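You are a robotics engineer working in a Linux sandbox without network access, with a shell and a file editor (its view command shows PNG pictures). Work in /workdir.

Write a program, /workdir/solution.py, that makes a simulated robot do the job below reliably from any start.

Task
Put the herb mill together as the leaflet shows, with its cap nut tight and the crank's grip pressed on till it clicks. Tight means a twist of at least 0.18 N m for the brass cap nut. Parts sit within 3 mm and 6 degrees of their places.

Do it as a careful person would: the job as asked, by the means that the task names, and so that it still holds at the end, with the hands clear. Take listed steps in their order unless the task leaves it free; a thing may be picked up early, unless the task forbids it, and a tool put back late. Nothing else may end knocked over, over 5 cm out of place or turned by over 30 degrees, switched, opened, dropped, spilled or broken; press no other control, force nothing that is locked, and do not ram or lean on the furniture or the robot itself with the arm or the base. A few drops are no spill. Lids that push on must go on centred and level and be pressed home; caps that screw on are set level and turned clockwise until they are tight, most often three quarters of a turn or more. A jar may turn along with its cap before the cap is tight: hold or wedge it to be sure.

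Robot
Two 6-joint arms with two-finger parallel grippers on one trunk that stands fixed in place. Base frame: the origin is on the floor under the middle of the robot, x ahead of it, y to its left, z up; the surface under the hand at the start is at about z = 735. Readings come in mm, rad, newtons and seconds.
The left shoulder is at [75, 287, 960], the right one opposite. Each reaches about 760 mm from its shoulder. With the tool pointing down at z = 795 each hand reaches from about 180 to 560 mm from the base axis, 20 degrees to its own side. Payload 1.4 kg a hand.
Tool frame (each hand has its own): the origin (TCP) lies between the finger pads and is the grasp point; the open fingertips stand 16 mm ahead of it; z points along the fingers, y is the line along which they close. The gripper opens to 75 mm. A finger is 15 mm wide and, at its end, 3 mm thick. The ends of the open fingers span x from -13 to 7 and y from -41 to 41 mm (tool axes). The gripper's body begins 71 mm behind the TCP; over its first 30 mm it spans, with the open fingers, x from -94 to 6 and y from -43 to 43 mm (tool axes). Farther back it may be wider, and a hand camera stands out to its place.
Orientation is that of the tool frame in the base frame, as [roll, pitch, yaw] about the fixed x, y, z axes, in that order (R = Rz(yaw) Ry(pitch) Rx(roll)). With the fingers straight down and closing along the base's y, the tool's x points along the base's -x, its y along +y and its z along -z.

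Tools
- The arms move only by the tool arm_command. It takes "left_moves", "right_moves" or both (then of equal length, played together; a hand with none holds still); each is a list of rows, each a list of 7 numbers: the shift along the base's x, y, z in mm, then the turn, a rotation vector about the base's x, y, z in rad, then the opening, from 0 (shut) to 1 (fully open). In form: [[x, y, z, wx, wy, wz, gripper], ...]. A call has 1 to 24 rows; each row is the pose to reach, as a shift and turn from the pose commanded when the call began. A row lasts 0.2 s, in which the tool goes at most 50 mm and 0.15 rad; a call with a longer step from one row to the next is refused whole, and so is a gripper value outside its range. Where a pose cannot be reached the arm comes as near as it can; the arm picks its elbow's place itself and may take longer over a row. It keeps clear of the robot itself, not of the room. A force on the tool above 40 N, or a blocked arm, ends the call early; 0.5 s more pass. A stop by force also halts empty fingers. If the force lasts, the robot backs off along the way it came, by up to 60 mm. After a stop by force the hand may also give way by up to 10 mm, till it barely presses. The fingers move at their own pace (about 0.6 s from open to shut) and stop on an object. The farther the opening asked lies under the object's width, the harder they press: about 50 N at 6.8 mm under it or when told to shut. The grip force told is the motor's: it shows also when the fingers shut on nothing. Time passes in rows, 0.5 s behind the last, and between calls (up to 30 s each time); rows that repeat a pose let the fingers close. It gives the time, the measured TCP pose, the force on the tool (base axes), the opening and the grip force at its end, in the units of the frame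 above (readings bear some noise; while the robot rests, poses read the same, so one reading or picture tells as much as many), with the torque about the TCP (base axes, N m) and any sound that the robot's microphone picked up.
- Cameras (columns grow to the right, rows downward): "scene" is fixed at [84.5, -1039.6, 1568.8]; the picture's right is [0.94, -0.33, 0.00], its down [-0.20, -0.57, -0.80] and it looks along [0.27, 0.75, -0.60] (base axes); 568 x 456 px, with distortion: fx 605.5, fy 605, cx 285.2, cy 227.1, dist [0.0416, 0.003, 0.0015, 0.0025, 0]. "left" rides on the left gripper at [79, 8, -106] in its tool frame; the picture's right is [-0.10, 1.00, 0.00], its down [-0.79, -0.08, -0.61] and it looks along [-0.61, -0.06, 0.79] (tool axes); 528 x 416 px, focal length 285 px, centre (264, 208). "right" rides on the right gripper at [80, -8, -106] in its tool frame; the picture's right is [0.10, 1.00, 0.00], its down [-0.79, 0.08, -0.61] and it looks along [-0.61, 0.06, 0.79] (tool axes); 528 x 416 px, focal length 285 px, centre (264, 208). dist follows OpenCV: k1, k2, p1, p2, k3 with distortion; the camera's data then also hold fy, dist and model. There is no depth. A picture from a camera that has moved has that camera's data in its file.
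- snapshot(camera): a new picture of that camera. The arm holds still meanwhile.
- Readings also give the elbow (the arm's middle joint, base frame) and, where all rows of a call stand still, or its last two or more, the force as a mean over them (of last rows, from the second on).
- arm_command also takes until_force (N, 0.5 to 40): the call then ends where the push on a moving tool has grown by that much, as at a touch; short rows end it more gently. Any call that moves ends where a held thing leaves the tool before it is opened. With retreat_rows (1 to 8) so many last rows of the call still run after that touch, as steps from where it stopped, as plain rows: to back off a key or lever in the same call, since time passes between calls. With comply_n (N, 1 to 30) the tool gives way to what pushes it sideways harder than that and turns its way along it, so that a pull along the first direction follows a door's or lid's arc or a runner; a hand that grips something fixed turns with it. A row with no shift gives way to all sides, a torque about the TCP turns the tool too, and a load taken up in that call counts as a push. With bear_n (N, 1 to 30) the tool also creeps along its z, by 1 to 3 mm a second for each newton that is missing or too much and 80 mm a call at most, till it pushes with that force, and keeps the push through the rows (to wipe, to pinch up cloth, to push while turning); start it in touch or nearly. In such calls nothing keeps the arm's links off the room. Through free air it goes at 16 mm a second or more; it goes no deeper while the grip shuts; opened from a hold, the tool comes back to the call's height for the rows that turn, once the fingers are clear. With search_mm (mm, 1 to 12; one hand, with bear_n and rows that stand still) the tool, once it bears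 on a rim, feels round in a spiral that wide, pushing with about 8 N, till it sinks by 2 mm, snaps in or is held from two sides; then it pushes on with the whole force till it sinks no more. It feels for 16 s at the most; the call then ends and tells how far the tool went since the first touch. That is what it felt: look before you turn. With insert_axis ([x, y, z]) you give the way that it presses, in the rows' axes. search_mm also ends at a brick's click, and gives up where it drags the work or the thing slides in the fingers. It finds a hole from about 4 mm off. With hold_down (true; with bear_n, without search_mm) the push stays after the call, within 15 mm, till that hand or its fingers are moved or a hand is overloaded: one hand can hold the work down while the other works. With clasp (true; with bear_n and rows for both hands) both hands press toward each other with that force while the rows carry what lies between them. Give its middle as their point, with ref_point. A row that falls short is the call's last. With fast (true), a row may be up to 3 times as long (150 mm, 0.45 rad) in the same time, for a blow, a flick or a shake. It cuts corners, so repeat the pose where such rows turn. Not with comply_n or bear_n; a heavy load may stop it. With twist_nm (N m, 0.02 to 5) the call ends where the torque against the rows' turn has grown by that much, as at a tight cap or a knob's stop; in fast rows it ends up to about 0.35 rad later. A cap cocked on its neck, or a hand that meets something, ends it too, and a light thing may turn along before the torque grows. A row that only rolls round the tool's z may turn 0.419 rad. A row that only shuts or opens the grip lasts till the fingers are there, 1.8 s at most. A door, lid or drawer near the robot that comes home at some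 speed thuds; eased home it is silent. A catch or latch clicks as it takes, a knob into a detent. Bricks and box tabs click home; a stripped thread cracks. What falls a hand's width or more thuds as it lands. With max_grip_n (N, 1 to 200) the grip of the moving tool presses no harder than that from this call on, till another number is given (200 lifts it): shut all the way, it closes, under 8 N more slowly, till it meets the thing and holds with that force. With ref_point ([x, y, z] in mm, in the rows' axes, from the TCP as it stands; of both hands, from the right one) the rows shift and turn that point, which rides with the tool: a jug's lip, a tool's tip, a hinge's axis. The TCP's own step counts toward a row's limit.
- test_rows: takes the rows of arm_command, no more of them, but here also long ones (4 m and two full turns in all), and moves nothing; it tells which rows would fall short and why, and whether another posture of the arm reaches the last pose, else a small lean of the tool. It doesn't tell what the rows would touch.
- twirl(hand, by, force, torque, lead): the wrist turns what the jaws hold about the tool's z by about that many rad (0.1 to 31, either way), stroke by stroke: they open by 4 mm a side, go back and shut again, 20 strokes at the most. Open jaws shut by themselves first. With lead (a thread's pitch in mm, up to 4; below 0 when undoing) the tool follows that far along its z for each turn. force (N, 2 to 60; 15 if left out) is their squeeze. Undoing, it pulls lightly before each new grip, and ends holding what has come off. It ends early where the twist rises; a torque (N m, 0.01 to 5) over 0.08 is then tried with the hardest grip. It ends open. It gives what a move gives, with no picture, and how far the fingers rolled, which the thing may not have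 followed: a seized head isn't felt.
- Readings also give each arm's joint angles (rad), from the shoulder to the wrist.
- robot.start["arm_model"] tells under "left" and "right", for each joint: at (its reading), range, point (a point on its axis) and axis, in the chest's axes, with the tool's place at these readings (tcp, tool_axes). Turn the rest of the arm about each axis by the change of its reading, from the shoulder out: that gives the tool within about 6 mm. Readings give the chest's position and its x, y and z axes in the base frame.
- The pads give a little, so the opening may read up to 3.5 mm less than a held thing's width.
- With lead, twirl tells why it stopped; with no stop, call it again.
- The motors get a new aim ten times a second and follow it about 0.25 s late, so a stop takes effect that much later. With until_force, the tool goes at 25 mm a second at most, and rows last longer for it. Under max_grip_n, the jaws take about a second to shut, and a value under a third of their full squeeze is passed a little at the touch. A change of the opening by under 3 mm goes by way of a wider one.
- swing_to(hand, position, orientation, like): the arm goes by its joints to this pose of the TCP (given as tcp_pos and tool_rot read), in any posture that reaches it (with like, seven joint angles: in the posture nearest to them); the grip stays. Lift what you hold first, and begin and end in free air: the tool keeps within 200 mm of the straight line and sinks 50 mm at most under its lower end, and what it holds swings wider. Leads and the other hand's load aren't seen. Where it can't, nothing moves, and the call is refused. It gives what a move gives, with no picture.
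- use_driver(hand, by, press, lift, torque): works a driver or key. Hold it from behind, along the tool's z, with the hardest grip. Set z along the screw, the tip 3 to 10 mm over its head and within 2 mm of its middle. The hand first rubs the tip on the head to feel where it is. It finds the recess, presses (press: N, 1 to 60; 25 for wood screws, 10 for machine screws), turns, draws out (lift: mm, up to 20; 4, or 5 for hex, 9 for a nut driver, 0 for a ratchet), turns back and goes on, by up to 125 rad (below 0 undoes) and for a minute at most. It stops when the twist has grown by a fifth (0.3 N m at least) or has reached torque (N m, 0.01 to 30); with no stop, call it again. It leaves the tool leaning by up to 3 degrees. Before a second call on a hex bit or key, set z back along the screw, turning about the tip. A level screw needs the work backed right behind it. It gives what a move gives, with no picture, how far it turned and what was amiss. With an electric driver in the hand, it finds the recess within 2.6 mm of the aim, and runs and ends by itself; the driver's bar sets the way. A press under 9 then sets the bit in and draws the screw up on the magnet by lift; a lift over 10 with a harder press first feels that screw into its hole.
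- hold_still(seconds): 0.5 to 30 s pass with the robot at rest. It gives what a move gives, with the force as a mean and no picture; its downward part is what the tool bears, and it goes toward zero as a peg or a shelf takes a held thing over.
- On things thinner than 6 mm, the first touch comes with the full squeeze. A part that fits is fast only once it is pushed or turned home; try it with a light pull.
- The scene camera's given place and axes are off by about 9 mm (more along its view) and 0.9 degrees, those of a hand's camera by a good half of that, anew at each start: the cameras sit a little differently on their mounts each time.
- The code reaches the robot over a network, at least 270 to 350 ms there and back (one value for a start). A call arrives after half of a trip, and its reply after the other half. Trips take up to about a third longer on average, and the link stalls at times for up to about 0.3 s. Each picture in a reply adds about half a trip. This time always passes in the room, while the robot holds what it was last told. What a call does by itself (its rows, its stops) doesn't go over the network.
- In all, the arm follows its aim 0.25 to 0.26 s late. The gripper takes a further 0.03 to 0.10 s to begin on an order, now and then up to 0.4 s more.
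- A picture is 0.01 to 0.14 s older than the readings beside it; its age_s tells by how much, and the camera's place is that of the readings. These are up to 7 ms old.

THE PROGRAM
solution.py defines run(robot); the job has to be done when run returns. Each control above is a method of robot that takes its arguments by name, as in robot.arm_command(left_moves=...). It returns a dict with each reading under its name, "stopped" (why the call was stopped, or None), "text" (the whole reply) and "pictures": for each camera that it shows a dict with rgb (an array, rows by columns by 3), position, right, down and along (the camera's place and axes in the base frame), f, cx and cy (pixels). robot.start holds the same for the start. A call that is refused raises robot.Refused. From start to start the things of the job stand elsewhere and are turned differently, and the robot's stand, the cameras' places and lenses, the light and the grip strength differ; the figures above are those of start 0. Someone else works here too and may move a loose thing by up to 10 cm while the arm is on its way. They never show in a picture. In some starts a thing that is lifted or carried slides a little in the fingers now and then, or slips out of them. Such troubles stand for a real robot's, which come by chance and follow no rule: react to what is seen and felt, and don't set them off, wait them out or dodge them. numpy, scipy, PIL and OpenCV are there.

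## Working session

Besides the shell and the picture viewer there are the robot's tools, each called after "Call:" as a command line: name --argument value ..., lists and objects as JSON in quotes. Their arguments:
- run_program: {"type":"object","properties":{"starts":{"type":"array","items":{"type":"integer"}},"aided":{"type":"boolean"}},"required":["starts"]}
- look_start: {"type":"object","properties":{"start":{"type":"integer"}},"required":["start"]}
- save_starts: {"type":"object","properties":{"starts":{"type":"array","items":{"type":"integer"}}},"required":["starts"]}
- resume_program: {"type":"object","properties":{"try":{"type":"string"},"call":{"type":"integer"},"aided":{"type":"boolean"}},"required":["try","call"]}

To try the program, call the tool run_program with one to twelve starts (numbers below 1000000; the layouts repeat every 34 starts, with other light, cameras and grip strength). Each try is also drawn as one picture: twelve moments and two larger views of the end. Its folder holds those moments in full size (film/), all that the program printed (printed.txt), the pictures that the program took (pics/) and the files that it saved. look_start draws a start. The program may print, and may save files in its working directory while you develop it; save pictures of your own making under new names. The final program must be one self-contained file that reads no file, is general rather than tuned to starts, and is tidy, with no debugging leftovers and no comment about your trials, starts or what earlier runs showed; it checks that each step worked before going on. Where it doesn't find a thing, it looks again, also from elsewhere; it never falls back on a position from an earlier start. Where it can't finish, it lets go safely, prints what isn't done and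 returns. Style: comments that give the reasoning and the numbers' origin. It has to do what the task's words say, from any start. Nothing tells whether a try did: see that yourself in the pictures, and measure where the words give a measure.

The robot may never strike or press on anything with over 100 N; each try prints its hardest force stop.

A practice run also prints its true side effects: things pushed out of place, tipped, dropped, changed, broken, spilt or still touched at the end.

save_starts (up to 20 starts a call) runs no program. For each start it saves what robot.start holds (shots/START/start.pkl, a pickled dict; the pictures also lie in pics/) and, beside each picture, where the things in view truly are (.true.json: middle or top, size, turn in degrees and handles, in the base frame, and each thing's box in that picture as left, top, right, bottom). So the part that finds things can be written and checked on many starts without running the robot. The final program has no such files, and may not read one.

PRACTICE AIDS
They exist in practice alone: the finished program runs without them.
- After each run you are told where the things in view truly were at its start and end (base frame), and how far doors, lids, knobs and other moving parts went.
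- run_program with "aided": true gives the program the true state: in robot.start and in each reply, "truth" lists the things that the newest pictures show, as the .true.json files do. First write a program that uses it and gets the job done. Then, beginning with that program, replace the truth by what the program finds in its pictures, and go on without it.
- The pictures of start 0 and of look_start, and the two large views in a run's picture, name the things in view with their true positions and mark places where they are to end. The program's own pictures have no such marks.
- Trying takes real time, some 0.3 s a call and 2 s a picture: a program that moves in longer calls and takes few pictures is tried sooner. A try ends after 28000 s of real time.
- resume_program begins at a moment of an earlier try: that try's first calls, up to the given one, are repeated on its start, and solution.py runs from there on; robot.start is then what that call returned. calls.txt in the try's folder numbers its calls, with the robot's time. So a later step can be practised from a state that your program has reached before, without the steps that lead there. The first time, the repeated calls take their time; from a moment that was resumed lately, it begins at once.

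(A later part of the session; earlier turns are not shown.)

```bash
cd /workdir && ls && wc -l src/*.py && cat src/a_geom.py src/b_shape.py
```

```text
aims.py
cal.pkl
cal2.pkl
cal3.pkl
dev_head.py
dfit.py
dl.py
dv.py
e1.py
e10.py
e10f.py
e11.py
e12.py
e13.py
e14.py
e15.py
e16.py
e2.py
e3.py
e4.py
e5.py
e6.py
e7.py
e8.py
e9.py
e_head.py
e_setup.py
ed.py
f1.py
f2.py
kin.py
last.sh
lib0.py
m2.py
m3.py
m4.py
m5.py
m_mill.py
mk.py
mos.py
pics
q1.py
q2.py
q3.py
q4.py
q5.py
q6.py
q7.py
q8.py
refit.py
runs
sh.py
shots
solution.py
src
start0
t1.py
t2.py
t3.py
t4.py
tab.py
v
z1.py
z2.py
  109 src/a_geom.py
  145 src/b_shape.py
  250 src/c_arm.py
  127 src/d_parts.py
  152 src/e_view.py
   91 src/f_calib.py
  137 src/g_room.py
  110 src/h_plan.py
  142 src/i_hands.py
  201 src/j_stack.py
  165 src/k_nut.py
   41 src/m_job.py
 1670 total
import itertools
from functools import cache, cached_property
from types import SimpleNamespace

import cv2
import numpy as np
from scipy.spatial import ConvexHull
from scipy.spatial.transform import Rotation

# ---------------------------------------------------------------------------
# Poses: 4x4 matrices in mm, singly or in stacks. Angles are in degrees, except for
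# joint angles and rotation vectors.
# ---------------------------------------------------------------------------

UP = np.array([0.0, 0.0, 1.0])


def rodrigues(vector):
    return Rotation.from_rotvec(np.array(vector, float)).as_matrix()


def rotvec(matrix):
    return Rotation.from_matrix(matrix).as_rotvec()


def pose(place=(0, 0, 0), turn=np.eye(3)):
    out = np.zeros(np.broadcast_shapes(np.shape(place)[:-1], np.shape(turn)[:-2]) + (4, 4))
    out[..., :3, :3], out[..., :3, 3], out[..., 3, 3] = turn, place, 1
    return out


def turned(axis, angle):
    """A turn about the x, y or z axis (0, 1, 2) as a pose."""
    angle = np.radians(angle)
    out = pose(np.zeros(np.shape(angle) + (3,)))
    i, j = (axis + 1) % 3, (axis + 2) % 3
    out[..., i, i] = out[..., j, j] = np.cos(angle)
    out[..., j, i], out[..., i, j] = np.sin(angle), -np.sin(angle)
    return out


def at(x=0.0, y=0.0, z=0.0, yaw=0.0):
    return pose(np.stack(np.broadcast_arrays(x, y, z), -1)) @ turned(2, yaw)


def inv(T):
    back = np.swapaxes(T[..., :3, :3], -1, -2)
    return pose(-(back @ T[..., :3, 3:])[..., 0], back)


def apply(T, points):
    """Points (n x 3, or one) carried by a pose, or n points by each pose of a stack."""
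    moved = np.asarray(points, float) @ np.swapaxes(T[..., :3, :3], -1, -2)
    return moved + (T[..., None, :3, 3] if np.ndim(points) > 1 else T[..., :3, 3])


def shifted(T, by):
    return pose(T[..., :3, 3] + by, T[..., :3, :3])


def nudged(T, step):
    """T shifted by step[:3] and turned about its own origin by step[3:] (outer axes)."""
    return pose(T[..., :3, 3] + step[..., :3], rodrigues(step[..., 3:]) @ T[..., :3, :3])


def gap(to, start):
    """The step that nudges `start` onto `to`."""
    turn = to[..., :3, :3] @ np.swapaxes(start[..., :3, :3], -1, -2)
    return np.concatenate([to[..., :3, 3] - start[..., :3, 3], rotvec(turn)], -1)


def norm(vector):
    return np.linalg.norm(vector, axis=-1)


def unit(vector):
    return np.asarray(vector, float) / np.maximum(norm(vector), 1e-9)[..., None]


def span(first, last, step):
    return np.linspace(first, last, int(np.ceil(norm(np.subtract(last, first).reshape(-1)) / step)) + 1)


def thinned(points, spacing):
    return points[np.unique(np.round(points / spacing), axis=0, return_index=True)[1]]


def wrap(angle, period=360.0):
    return (angle + period / 2) % period - period / 2


def heading(vector):
    return np.degrees(np.arctan2(vector[..., 1], vector[..., 0]))


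def yaw_of(T):
    return np.degrees(np.arctan2(T[..., 1, 0] - T[..., 0, 1], T[..., 0, 0] + T[..., 1, 1]))


def tilt_of(T):
    return np.degrees(np.arccos(np.clip(T[..., 2, 2], -1, 1)))


def swing_between(a, b):
    """The least rotation that takes direction a to direction b."""
    axis = np.cross(a, b)
    return rodrigues(unit(axis) * np.arctan2(norm(axis), np.dot(a, b)))


# ---------------------------------------------------------------------------
# Shapes: the edges that a camera can see of a thing, and its solids, which hide edges
# and stand in the hand's way.
# ---------------------------------------------------------------------------

class Shape:
    def __init__(self, spacing=1.5):
        self.spacing = spacing
        self.points = np.zeros((0, 3))
        self.tangents = np.zeros((0, 3))
        self.curved = []                    # turned surfaces: their outline depends on the view
        self.solids = []                    # each gives the signed distance of points
        self.cloud = np.zeros((0, 3))       # points that span the solids

    def _edge(self, points, tangents):
        self.points = np.vstack([self.points, points])
        self.tangents = np.vstack([self.tangents, tangents])
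        return self

    def _along(self, length):
        count = max(2, int(length / self.spacing + 0.37))
        return (np.arange(count)[:, None] + 0.5) / count

    def lines(self, *corners):
        for a, b in zip(np.array(corners, float), np.array(corners[1:], float)):
            share = self._along(norm(b - a))
            self._edge(a + share * (b - a), np.tile(unit(b - a), (len(share), 1)))
        return self

    def loop(self, corners, z):
        return self.lines(*[(x, y, z) for x, y in [*corners, corners[0]]])

    def circle(self, radius, z, frame=np.eye(4), arc=(0, 360)):
        first, last = np.radians(arc)
        angle = first + (last - first) * self._along(radius * (last - first))[:, 0]
        cos, sin, zero = np.cos(angle), np.sin(angle), 0 * angle
        return self._edge(apply(frame, np.c_[radius * cos, radius * sin, z + zero]),
                          np.c_[-sin, cos, zero] @ frame[:3, :3].T)

    def convex(self, corners):
        planes = np.unique(ConvexHull(corners).equations.round(5), axis=0)
        self.solids.append(lambda X: (planes[:, :3] @ X.T + planes[:, 3:]).max(0))
        self.cloud = np.vstack([self.cloud, corners])
        return self

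    def prism(self, corners, low, high, edges=True):
        if edges:
            self.loop(corners, low).loop(corners, high)
            for x, y in corners if len(corners) == 4 else ():
                self.lines((x, y, low), (x, y, high))
        return self.convex([(x, y, z) for x, y in corners for z in (low, high)])

    def box(self, x0, x1, y0, y1, low, high, edges=True):
        return self.prism(rectangle(x0, x1, y0, y1), low, high, edges)

    def lathe(self, profile, circles=(), outlines=(), frame=np.eye(4)):
        """A turned solid. profile: the (radius, z) corners of its section; circles: those
        corners that show as an edge; outlines: those sides (from corner i to the next)
        whose outline shows."""
        profile = np.array(profile, float)
        for i in circles:
            self.circle(*profile[i], frame)
        for i in outlines:
            a, b = profile[i], profile[i + 1]
            self.curved.append((frame, a + self._along(norm(b - a)) * (b - a), unit(b - a)[::-1] * [1, -1]))
        # The section's distance field, as a raster of 0.2 mm.
        low, high = np.array([-20, profile[:, 1].min() - 20]), profile.max(0) + 20
        section = np.zeros(np.round((high - low) * 5 + 1).astype(int)[::-1], np.uint8)
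        across = np.where(profile[:, :1] == 0, profile - [20, 0], profile)
        cv2.fillPoly(section, [np.round((across - low) * 5).astype(np.int32)], 1)
        field = (cv2.distanceTransform(1 - section, cv2.DIST_L2, 5) - cv2.distanceTransform(section, cv2.DIST_L2, 5)) / 5
        back = inv(frame)

        def distance(X):
            X = apply(back, X)
            spot = np.c_[np.hypot(X[:, 0], X[:, 1]), X[:, 2]]
            inside = np.clip(spot, low, high)
            col, row = ((inside - low) * 5 + 0.4).astype(int).T
            return field[row, col] + np.abs(spot - inside).max(1) + 0.2
        self.solids.append(distance)
        rings = [apply(turned(2, np.arange(0, 360, 22.5)), (r, 0, z)) for r, z in profile]
        self.cloud = np.unique(np.vstack([self.cloud, apply(frame, np.vstack(rings))]).round(2), axis=0)
        return self

    def contour(self, eye):
        """The edge points that this shape shows to an eye, and at each the normal of the plane
        through the eye that touches the edge."""
        points, normals = [self.points], [np.cross(self.tangents, self.points - eye)]
        for frame, samples, (n_r, n_z) in self.curved:
            local = apply(inv(frame), eye)
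            cos = (n_r * samples[:, 0] + n_z * (samples[:, 1] - local[2])) / (n_r * np.hypot(*local[:2]) + 1e-9)
            r, z, cos = np.c_[samples, cos][np.abs(cos) < 0.97].T
            for side in (-1, 1):
                angle = np.arctan2(local[1], local[0]) + side * np.arccos(cos)
                c, s = np.cos(angle), np.sin(angle)
                points.append(apply(frame, np.c_[r * c, r * s, z]))
                normals.append(np.c_[n_r * c, n_r * s, n_z + 0 * c] @ frame[:3, :3].T)
        points, normals = np.vstack(points), np.vstack(normals)
        shown = ~self.hides(points, eye)
        return points[shown], normals[shown]

    def distance(self, points):
        return np.min([solid(points) for solid in self.solids], 0)

    def hides(self, points, eye, margin=-0.35):
        """Which of the points this shape hides from the eye: rays are probed every 1.5 mm."""
        hidden = np.zeros(len(points), bool)
        box = np.array([self.cloud.min(0) - 2, self.cloud.max(0) + 2])
        rays = unit(eye - points)
        ends = (box[:, None] - points) / np.where(np.abs(rays) < 1e-6, 1e-6, rays)
        near, far = np.maximum(ends.min(0).max(1), 0), np.minimum(ends.max(0).min(1), norm(eye - points))
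        steps = np.arange(0.7, min(200, (far - near).max(initial=0)), 1.5)
        ray, step = np.nonzero(near[:, None] + steps < far[:, None])
        if len(ray):
            hidden[ray[self.distance(points[ray] + rays[ray] * (near[ray] + steps[step])[:, None]) < margin]] = True
        return hidden


def rectangle(x0, x1, y0, y1):
    return [(x0, y0), (x1, y0), (x1, y1), (x0, y1)]


def finger_pieces(opening):
    """The fingers as convex pieces in the tool frame: plates with a straight edge at +x and
    a slanting one at -x that thicken outward (measured in the hand cameras)."""
    sections = [(16.3, -8.5, 5.1, 0.0, 2.8), (-11.0, -30.5, 5.4, 1.0, 7.4), (-44.6, -62.0, 5.6, 2.0, 21.4),
                (-58.0, -94.0, 6.0, 2.0, 22.0)]
    return [np.array([(x, side * (y + opening / 2), z) for z, x0, x1, *ys in pair for x in (x0, x1) for y in ys])
            for side in (-1, 1) for pair in zip(sections, sections[1:])]


def hand_pieces(opening):
    return finger_pieces(opening) + [np.array(list(itertools.product((-94, 6), (-50, 50), (-100, -58))), float)]


def finger_edges(opening):
    """The open fingers' outline as the hand's own camera sees it."""
    shape = Shape(2.0).convex(np.eye(4, 3))
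    for side in (-1, 1):
        outline = np.array([(-45, 1.8, -28.3), (-8.5, 0, 15.3), (5.1, 0, 16.4), (5.1, 2.8, 16.4),
                            (5.4, 7.4, -10.9), (5.6, 21.4, -44.6)])
        shape.lines(*(outline + [0, opening / 2, 0]) * [1, side, 1])
    return shape
```

```bash
cd /workdir && cat src/c_arm.py src/d_parts.py
```

```text
# ---------------------------------------------------------------------------
# The arms. Lengths and ranges are those of the arm model, with both arms' angles
# counted the same way round and the fifth from its middle.
# ---------------------------------------------------------------------------

BASES = {"left": np.array([60.0, 300.0, 0.0]), "right": np.array([60.0, -300.0, 0.0])}
SHOULDER, UPPER_ARM, FOREARM, WRIST = (20.0, 960.0), 264.0, (-60.0, 245.0), 74.0
WRIST_TO_TCP = np.array([44.0, 0.0, 166.25])
JOINT_LOW = np.array([-2.58, -1.536, 0.035, -1.536, -1.536, -2.059])
JOINT_HIGH = np.array([2.58, 2.059, 3.054, 1.536, 1.536, 2.059])
DRAG = np.array([7, 16, 10, 8, 7, 8]) / 1000    # rad by which friction makes a joint trail its aim
STIFFNESS = np.array([80, 80, 80, 10, 10, 10]) * 1000      # N mm a radian, from each joint's lag under a load
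PLAY = 0.0027      # rad to either side, in the first joint, which gravity doesn't hold against its gear
USUAL_ERRORS = np.radians([0, 0, -0.4, 0.4, 0, 0, 0, 0.45, 0.6, 2.0, 0, 0])      # see true_joints


def links(base, joints):
    """The frames at the shoulder, the elbow, the forearm's end, the wrist and the TCP."""
    a = np.moveaxis(np.degrees(joints), -1, 0)
    shoulder = pose(base) @ turned(2, a[0]) @ at(SHOULDER[0], 0, SHOULDER[1]) @ turned(1, a[1])
    elbow = shoulder @ at(z=UPPER_ARM) @ turned(1, a[2])
    forearm = elbow @ at(FOREARM[0], 0, FOREARM[1]) @ turned(1, a[3])
    wrist = forearm @ at(z=WRIST) @ turned(0, a[4]) @ turned(2, a[5])
    return shoulder, elbow, forearm, wrist, wrist @ pose(WRIST_TO_TCP)


def forward(base, joints):
    return links(base, joints)[-1]


def inverse(base, T):
    """The joint angles for a tool pose, with the elbow up; NaN where it is out of reach."""
    wrist = apply(T, -WRIST_TO_TCP) - base
    swivel = np.arctan2(wrist[..., 1], wrist[..., 0])
    M = turned(2, -np.degrees(swivel)) @ T
    pitch = np.arctan2(M[..., 0, 2], M[..., 2, 2])
    out = norm(wrist[..., :2]) - SHOULDER[0] - WRIST * np.sin(pitch)
    up = wrist[..., 2] - SHOULDER[1] - WRIST * np.cos(pitch)
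    length = np.hypot(*FOREARM)
    cos = (out ** 2 + up ** 2 - UPPER_ARM ** 2 - length ** 2) / (2 * UPPER_ARM * length)
    bend = np.arccos(np.where(np.abs(cos) <= 1, cos, np.nan))
    shoulder = np.arctan2(out, up) - np.arctan2(length * np.sin(bend), UPPER_ARM + length * np.cos(bend))
    elbow = bend - np.arctan2(*FOREARM)
    return np.stack([swivel, shoulder, elbow, wrap(pitch - shoulder - elbow, 2 * np.pi),
                     np.arcsin(np.clip(-M[..., 1, 2], -1, 1)), np.arctan2(M[..., 1, 0], M[..., 1, 1])], -1)


def levers(motor):
    """How far the hand stands out from each joint that bears its weight, per 400 mm."""
    upper, fore, hand = np.moveaxis(np.cumsum(motor[..., 1:4], -1), -1, 0)
    third = (WRIST + 50 * np.cos(motor[..., 4])) * np.sin(hand)
    second = third + FOREARM[0] * np.cos(fore) + FOREARM[1] * np.sin(fore)
    return np.stack([0 * hand, second + UPPER_ARM * np.sin(upper), second, third, 0 * hand, 0 * hand], -1) / 400


def true_joints(motor, errors):
    """errors: each joint's offset from its motor's reading, then its sag under load."""
    return motor + errors[..., :6] + errors[..., 6:12] * levers(motor)


class Trouble(Exception):
    """A step did not work out."""


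class Arm:
    """One arm. It is steered in true poses and joint angles; `errors` and `mount`, which the
    cameras measure, link these to what the motors read."""

    def __init__(self, robot, hand):
        self.robot, self.hand, self.base = robot, hand, BASES[hand]
        self.errors = USUAL_ERRORS
        self.drag = np.array([-DRAG, DRAG])     # per joint, when it runs backward and forward
        self.doubt = np.tile([[1.0, 0.5], [0.5, 1.0]], (6, 1, 1)) * 0.008 ** 2      # the drag's covariance
        self.grip, self.held, self.hold = 1.0, None, None       # hold: the held part's pose in the tool frame
        self.load, self.borne = 0.0, np.zeros(6)        # N that the aims allow for, and their lead for it
        self.adrift = True      # rows count from the last command; is that unknown?
        self.swivel = 0.0       # the first joint's angle behind its play
        self.read(robot.start)
        self.aim = self.motor.copy()
        picture = robot.start["pictures"][hand]
        axes = np.c_[picture["right"], picture["down"], picture["along"]]
        camera = pose(picture["position"], Rotation.from_matrix(axes).as_matrix())
        self.mount = self.mount_seen = inv(self.reading) @ camera

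    def read(self, reply):
        self.reply = reply
        turn = Rotation.from_euler("xyz", reply[self.hand + "_tool_rot"]).as_matrix()
        self.reading = pose(reply[self.hand + "_tcp_pos"], turn)
        self.motor = inverse(self.base, self.reading)
        self.motor[0] = self.swivel = np.clip(self.swivel, self.motor[0] - PLAY, self.motor[0] + PLAY)
        self.opening = reply[self.hand + "_opening"]
        self.force = np.array(reply[self.hand + "_force"])
        return reply

    @property
    def joints(self):
        return true_joints(self.motor, self.errors)

    @property
    def tool(self):
        return forward(self.base, self.joints)

    def motor_for(self, joints):
        motor = joints
        for _ in range(3):
            motor = motor + joints - true_joints(motor, self.errors)
        return motor

    def slack(self, joints):
        """How far, in rad, the nearest joint is from its end, or the elbow from straight."""
        motor = self.motor_for(joints)
        low = np.maximum(JOINT_LOW, [-9, -9, 0.55, -9, -1.3, -9])
        high = np.minimum(JOINT_HIGH, [9, 9, 9, 9, 1.3, 9])
        return np.nan_to_num(np.minimum(motor - low, high - motor).min(-1), nan=-1)

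    def bearing(self, motor):
        """How far the aims must lead for the soft joints to bear the load."""
        heights = forward(self.base, motor + 1e-5 * np.eye(7, 6))[:, 2, 3]
        return self.load * (heights[:6] - heights[6]) / 1e-5 / STIFFNESS

    def send(self, aims, **options):
        """Plays motor aims, one a row. A call that is stopped ends the play."""
        for first in range(0, len(aims), 20):
            part = np.clip(aims[first:first + 20], JOINT_LOW, JOINT_HIGH)
            rows = gap(forward(self.base, part), forward(self.base, self.aim))
            rows = np.c_[rows, np.full(len(rows), self.grip)].tolist()
            self.read(self.robot.arm_command(**{self.hand + "_moves": rows}, **options))
            self.aim = part[-1]
            if self.reply["stopped"] or any("out of reach" in key for key in self.reply):
                self.aim, self.adrift = self.motor.copy(), True
                return False
        return True

    def follow(self, path, pace=30.0, free=True, **options):
        """Runs through true joint angles at up to `pace` mm a row, easing in and out. The aim
        leads each moving joint by its drag; a joint with nothing to do is left to its friction."""
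        knots = np.vstack([self.motor, self.motor_for(np.atleast_2d(path))])
        idle = np.abs(knots - self.motor).max(0) < 0.002
        knots[:, idle] = self.motor[idle]
        fine = np.vstack([np.linspace(a, b, 8, endpoint=False) for a, b in zip(knots, knots[1:])] + [knots[-1]])
        tools = forward(self.base, fine)
        steps = gap(tools[1:], tools[:-1])
        length = np.r_[0, np.cumsum(np.maximum(norm(steps[:, :3]), 330 * norm(steps[:, 3:])) + 1e-6)]
        count = int(length[-1] / pace) + 4
        speeds = np.minimum(np.minimum(np.arange(1, count + 1) / 2, np.arange(count, 0, -1) ** 2 / 12), 1)
        marks = np.cumsum(speeds) / speeds.sum() * length[-1]
        motors = np.stack([np.interp(marks, length, column) for column in fine.T], -1)
        aims, lead, pivot, way = [], self.aim - self.motor, self.motor.copy(), np.zeros(6)
        rest = (lead - self.borne + self.drag.mean(0)) / 2
        for motor in motors:
            moving = np.abs(motor - pivot) > 0.001
            way = np.where(moving, np.sign(motor - pivot), way)
            pivot = np.where(moving, motor, pivot)
            self.borne = self.bearing(motor)
            wanted = np.where(way == 0, rest, self.drag[(way > 0) * 1, np.arange(6)]) + self.borne
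            lead = lead + np.clip(wanted - lead, -0.015, 0.015)
            aims.append(motor + lead)
        aims += list(motors[-1] + span(lead, wanted + 1e-6, 0.03)[1:])
        start = self.motor
        if way[0]:
            self.swivel = motors[:, 0].min() if way[0] > 0 else motors[:, 0].max()
        done = self.send(np.array(aims), **options)
        # The drag changes with the posture, mostly alike for both ways (a Kalman filter).
        self.doubt += np.array([[1, 0.85], [0.85, 1]]) * (0.001 ** 2 + (0.012 * np.ptp(knots[:, 1:4], axis=0).max()) ** 2)
        for joint in np.nonzero((way != 0) & (np.abs(self.motor - start) > 0.0005))[0] if done and free else ():
            doubt, side = self.doubt[joint], int(way[joint] > 0)
            gain = doubt[side] / (doubt[side, side] + (0.0015 if pace < 5 else 0.003) ** 2)
            self.drag[:, joint] += gain * np.clip(motors[-1] - self.motor, -0.03, 0.03)[joint]
            doubt -= np.outer(gain, doubt[side])
        return done

    def line(self, target, pace=15.0, **options):
        """Takes the tool straight to a pose."""
        tool = self.tool
        path = inverse(self.base, nudged(tool, np.linspace(0, 1, 7)[1:, None] * gap(target, tool)))
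        if np.isnan(path).any():
            raise Trouble("a pose is out of reach")
        return self.follow(path, pace, **options)

    # Small moves of all joints together stray by millimetres, as each sticks and slips. For fine
    # work the two wrist joints aim, and then the shoulder alone lowers the hand, on a known arc.

    def steered(self, point, target, free=(1, 3, 4)):
        """The joint angles at which a point in the tool frame is at a target, and how many mm
        a radian of each joint moves that point."""
        joints = self.joints
        for _ in range(4):
            here = apply(forward(self.base, joints), point)
            slopes = (apply(forward(self.base, joints + 1e-5 * np.eye(6)), point) - here) / 1e-5
            joints[list(free)] += np.linalg.solve(slopes[list(free), -len(free):].T, (target - here)[-len(free):])
        return joints, norm(slopes)

    def take_aim(self, point, target, within=0.3):
        """Sets the wrist so that the shoulder's arc leads a point to its target. Friction repeats
        itself when a joint comes from the same side, so each try takes a run-up."""
        for tries in range(9):
            joints, rates = self.steered(point, target)
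            change = (joints - self.joints) * [0, 0, 0, 1, 1, 0]
            change[np.abs(change) * rates < within * (1 + tries / 8)] = 0
            if not change.any():
                return
            goal = self.joints + change
            self.follow([goal - np.where((change == 0) | (change > 0.008), change, 0.008), goal], 1.5)

    def dip(self, point, height, pace=1.5, **options):
        """Lowers or raises a point to a height by the shoulder alone."""
        return self.follow(self.steered(point, height * UP, (1,))[0], pace, **options)

    def poise(self, target, point, rise):
        """Goes to where the shoulder's arc toward a tool pose begins, `rise` above it."""
        joints = inverse(self.base, target)
        reach = norm((apply(target, point) - self.base)[:2]) - SHOULDER[0]
        self.line(forward(self.base, joints - [0, rise / reach, 0, 0, 0, 0]), 5)

    def touch_down(self, target, point, within=0.9):
        """Ends the arc at a tool pose in free air; if the shoulder stops short or long, once more."""
        goal = apply(target, point)
        for _ in range(4):
            self.take_aim(point, goal, within / 2)
            self.dip(point, goal[2])
            if norm(apply(self.tool, point) - goal) < 1.5 * within:
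                break
            within *= 1.2
            self.dip(point, goal[2] + 7)

    def ease(self):
        """Stops pressing on whatever the tool touches."""
        self.borne = self.bearing(self.motor)
        return self.send(span(self.aim, self.motor + self.drag.mean(0) + self.borne, 0.02)[1:])

    def set_grip(self, opening, **options):
        self.grip = float(np.clip(opening / 75, 0, 1))
        return self.send(np.array([self.aim] * 2), **options)

    def resync(self):
        """Rows count from the last command, which is unknown at first and after a stop.
        A swing to where the tool is makes it known."""
        T = self.reading
        self.aim, self.adrift = inverse(self.base, T), False
        self.read(self.robot.swing_to(hand=self.hand, position=T[:3, 3].tolist(),
                                      orientation=Rotation.from_matrix(T[:3, :3]).as_euler("xyz").tolist(),
                                      like=list(self.reply[self.hand + "_joint angles"])))


def tool_at(place, yaw=0.0, pitch=0.0, roll=0.0):
    """A tool pose: fingers down, the camera looking along `yaw`, then leaning by `pitch` so
    that the fingers point that way too, and by `roll` to the side."""
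    return pose(place) @ turned(2, yaw) @ turned(0, roll) @ turned(1, 180 - np.asarray(pitch))


# ---------------------------------------------------------------------------
# The things of the job. Sizes were measured in the hand cameras. Each frame has z = 0 at
# the thing's underside, as it sits in the mill.
# ---------------------------------------------------------------------------

TABLE, BOARD_TOP = 735.0, 744.0
# The board (its long side along y), its peg and its two rails: x and y from and to, and height.
BOARD_BLOCKS = [(-150, 150, -400, 400, 9), (-35, -19, 305, 321, 21), (-90, -54, -249, -237, 21), (-90, -54, -307, -295, 21)]
PIN = 70.0      # from the crank's hole to its pin
PADS = np.array([0.0, 0.0, 9.0])        # the middle of the finger pads, in the tool frame


def mill_shape():
    """The opening for the catch box faces -y; the collar's notches lie on the x axis."""
    shape = Shape(2.0).box(-69.4, 69.4, -69.4, 69.4, 3, 8.6).box(-68, 68, -68, 68, 0, 10.2, False)
    shape.box(-49.6, 49.6, 40, 50, 10, 50, False).lines((-49.6, 50, 10.2), (49.6, 50, 10.2))
    shape.box(-54, 54, -50, 54, 50, 57.6)
    shape.lathe([(28.3, 57.6), (34.85, 57.6), (34.85, 73.6), (28.3, 73.6)], [1], [1])
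    shape.lathe([(0, 57.6), (4.1, 57.6), (4.1, 80.6), (2.9, 83.6), (0, 83.6)], [3], [1, 2])
    for s in (-1, 1):
        shape.box(s * 28.8, s * 49.6, -49.5, 50, 10, 50, False)
        shape.lines((s * 28.8, -49.5, 50), (s * 28.8, -49.5, 10.2), (s * 49.6, -49.5, 10.2), (s * 49.6, 50, 10.2),
                    (s * 49.6, 50, 50)).lines((s * 49.6, -49.5, 10.2), (s * 49.6, -49.5, 50))
        shape.circle(28.3, 73.6, arc=(s * 90 - 77.5, s * 90 + 77.5)).circle(34.85, 73.6, arc=(s * 90 - 80, s * 90 + 80))
        for y in (-6.1, 6.1):
            shape.lines((s * 27.6, y, 73.6), (s * 34.3, y, 73.6))
    return shape


def ring_shape():
    shape = Shape(1).lathe([(22.35, 0), (27.8, 0), (27.8, 28.1), (26.3, 30.4), (22.35, 30.4)], [1, 3, 4], [1, 2])
    return shape.box(26.8, 34.3, -3.45, 3.45, 7.2, 13.1).box(-34.3, -26.8, -3.45, 3.45, 7.2, 13.1)


def cone_shape():
    profile = [(0, 0), (17.3, 0), (8, 20.7), (6, 20.7), (6, 90), (2.85, 90), (2.85, 97), (2.85, 109), (1.8, 111), (0, 111)]
    return Shape(1).lathe(profile, [1, 2, 4, 8], [1, 3, 6]).box(-4, 4, -4, 4, 90, 97, False)


def crank_shape():
    """The square hole is at the origin, the pin on the x axis."""
    half = [(-12, -9.5), (-9.5, -11.9), (12, -11.9), (PIN, -8.4), (PIN + 5, -7), (PIN + 8.4, -2.6)]
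    shape = Shape(1).prism(half + [(x, -y) for x, y in half[::-1]], 0, 7).loop(rectangle(-4.3, 4.3, -4.3, 4.3), 7)
    return shape.lathe([(0, 7), (4, 7), (4, 23.4), (2.3, 25.4), (0, 25.4)], [1, 3], [1, 2], at(PIN))


def box_shape():
    """The front plate's back is at y = 0, the knob toward -y."""
    shape = Shape().box(-33.7, 33.7, -6.1, 0, 0.6, 38.8).box(-27.4, 27.4, 0, 82.2, 0, 3, False)
    for wall in ((-27.4, -23.9, 0, 82.2), (23.9, 27.4, 0, 82.2), (-27.4, 27.4, 78.7, 82.2), (-27.4, 27.4, 0, 3.5)):
        shape.box(*wall, 0, 36.1, False)
    for z in (0, 36.1):
        shape.lines((-27.4, 0, z), (-27.4, 82.2, z), (27.4, 82.2, z), (27.4, 0, z))
    for x in (-27.4, 27.4):
        shape.lines((x, 82.2, 0), (x, 82.2, 36.1))
    shape.loop(rectangle(-23.9, 23.9, 3.5, 78.7), 36.1).loop(rectangle(-23.9, 23.9, 3.5, 78.7), 3)
    return shape.lathe([(0, 0), (4.7, 0), (4.7, 8), (8, 11), (8, 19), (0, 19)], [4], [1, 2, 3], at(0, -6.1, 20) @ turned(0, 90))


def board_shape():
    shape = Shape(6.0)
    for block in BOARD_BLOCKS:
        shape.box(*block[:4], 0, block[4], block is BOARD_BLOCKS[0])
    return shape


def grips(tips, width, leans, yaws=(0,), x=0.0, y=0.0):
    """Ways to hold a part: the tool's pose in the part's frame, the width between the fingers
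    and the lean. The pads, 9 mm ahead of the TCP, meet over (x, y); the fingertips end at `tips`."""
    found = []
    for yaw, lean in itertools.product(yaws, leans):
        sin, cos = np.sin(np.radians(lean)), np.cos(np.radians(lean))
        height = tips + 7.3 * cos + max(5.1 * sin, -8.5 * sin)
        found.append(SimpleNamespace(tool=tool_at((x, y, height), yaw, lean) @ pose(-PADS), width=width, lean=lean))
    return found


class Part:
    def __init__(self, name, shape, spin=360, ways=(), seat=0.0, weight=0.0):
        """spin: the turn about z after which it is the same to the hand; seat: its height in
        the mill; weight: in N, where the arm feels it."""
        self.name, self.shape, self.grips, self.seat, self.weight = name, shape, ways, seat, weight
        self.spins = turned(2, np.arange(0, 360, spin))
        self.middle = (shape.cloud.min(0) + shape.cloud.max(0)) / 2
        self.radius = norm(shape.cloud - self.middle).max()

    @cached_property
    def balance(self):
        """The centre of its weight."""
        grid = np.stack(np.meshgrid(*np.linspace(self.shape.cloud.min(0), self.shape.cloud.max(0), 30).T), -1).reshape(-1, 3)
        return grid[self.shape.distance(grid) < 0].mean(0)

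    @cached_property
    def skin(self):
        """Points about 3 mm apart all over its convex hull."""
        points = [row for a, b, c in self.shape.cloud[ConvexHull(self.shape.cloud).simplices]
                  for left, right in span([a, a], [b, c], 4) for row in span(left, right, 3)]
        return thinned(np.array(points), 2)


ROUND, LEANS = 15, range(-30, 51, 10)
BOARD = Part("work board", board_shape())
MILL = Part("mill body", mill_shape(), 360, grips(67, 8.2, LEANS, range(0, 360, 15)), weight=10)
SCREEN = Part("brass screen", Shape(1).lathe(
    [(4.55, 0), (27.2, 0), (27.2, 2.7), (24.1, 2.7), (24.1, 1), (8.8, 1), (8.8, 14), (4.55, 14)], [1, 2, 3, 6, 7], [5]),
    ROUND, grips(4.5, 17.6, LEANS), 57.8)
RING = Part("ring burr", ring_shape(), 180, grips(16.5, 55.6, LEANS, range(0, 180, 15)), 60.8)
CONE = Part("cone burr", cone_shape(), ROUND, grips(34, 12, range(-120, 121, 10)), 71.6)
HOPPER = Part("red hopper", Shape().lathe(
    [(28.6, 0), (31.6, 0), (31.6, 14.2), (46.8, 37.7), (46.8, 51.2), (44.35, 51.2), (44.35, 40), (22.15, 14.2),
     (28.6, 14.2)], [1, 4, 5, 7], [1, 2, 3]), ROUND, grips(41, 2.5, LEANS, (-90, 90), x=45.6), 78.2)
LID = Part("hopper lid", Shape().lathe(
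    [(6.3, 0), (41.7, 0), (41.7, 5), (47.4, 6), (47.4, 8.4), (12.65, 12.6), (12.65, 25), (6.3, 25)], [4, 5, 6, 7], [5]),
    ROUND, grips(15, 25.3, LEANS), 122.5)
SPACER = Part("white spacer", Shape(1).lathe([(6.55, 0), (11, 0), (11, 14), (6.55, 14)], [1, 2, 3], [1]),
              ROUND, grips(3.5, 22, LEANS), 147.6)
CRANK = Part("crank", crank_shape(), 360, grips(1, 24, LEANS, (0, 180), x=2), 161.6)
NUT = Part("brass cap nut", Shape(1).lathe(
    [(0, 0), (8.9, 0), (8.9, 3.6), (13.2, 3.6), (13.2, 13.5), (12.6, 14), (9, 16.9), (4.5, 18.8), (0, 19.6)], [1, 3, 5], [3, 5, 6]),
    ROUND, grips(3.5, 26.4, LEANS), 168.6)
GRIP = Part("crank grip", Shape(1).lathe(
    [(0, 0), (8.1, 0), (13.3, 13), (13.8, 24.5), (11.7, 31.3), (5.7, 35.2), (0, 35.2)], [1, 4], [1, 2, 3, 4]),
    ROUND, grips(13, 27, LEANS), 168.6)
BOX = Part("catch box", box_shape(), 360, grips(18, 54.8, LEANS, (-90, 90), y=28) + grips(27, 9.6, LEANS, (0, 180), y=-1.3), 10.2)
PARTS = [SCREEN, RING, CONE, HOPPER, LID, SPACER, CRANK, NUT, GRIP, BOX]
```

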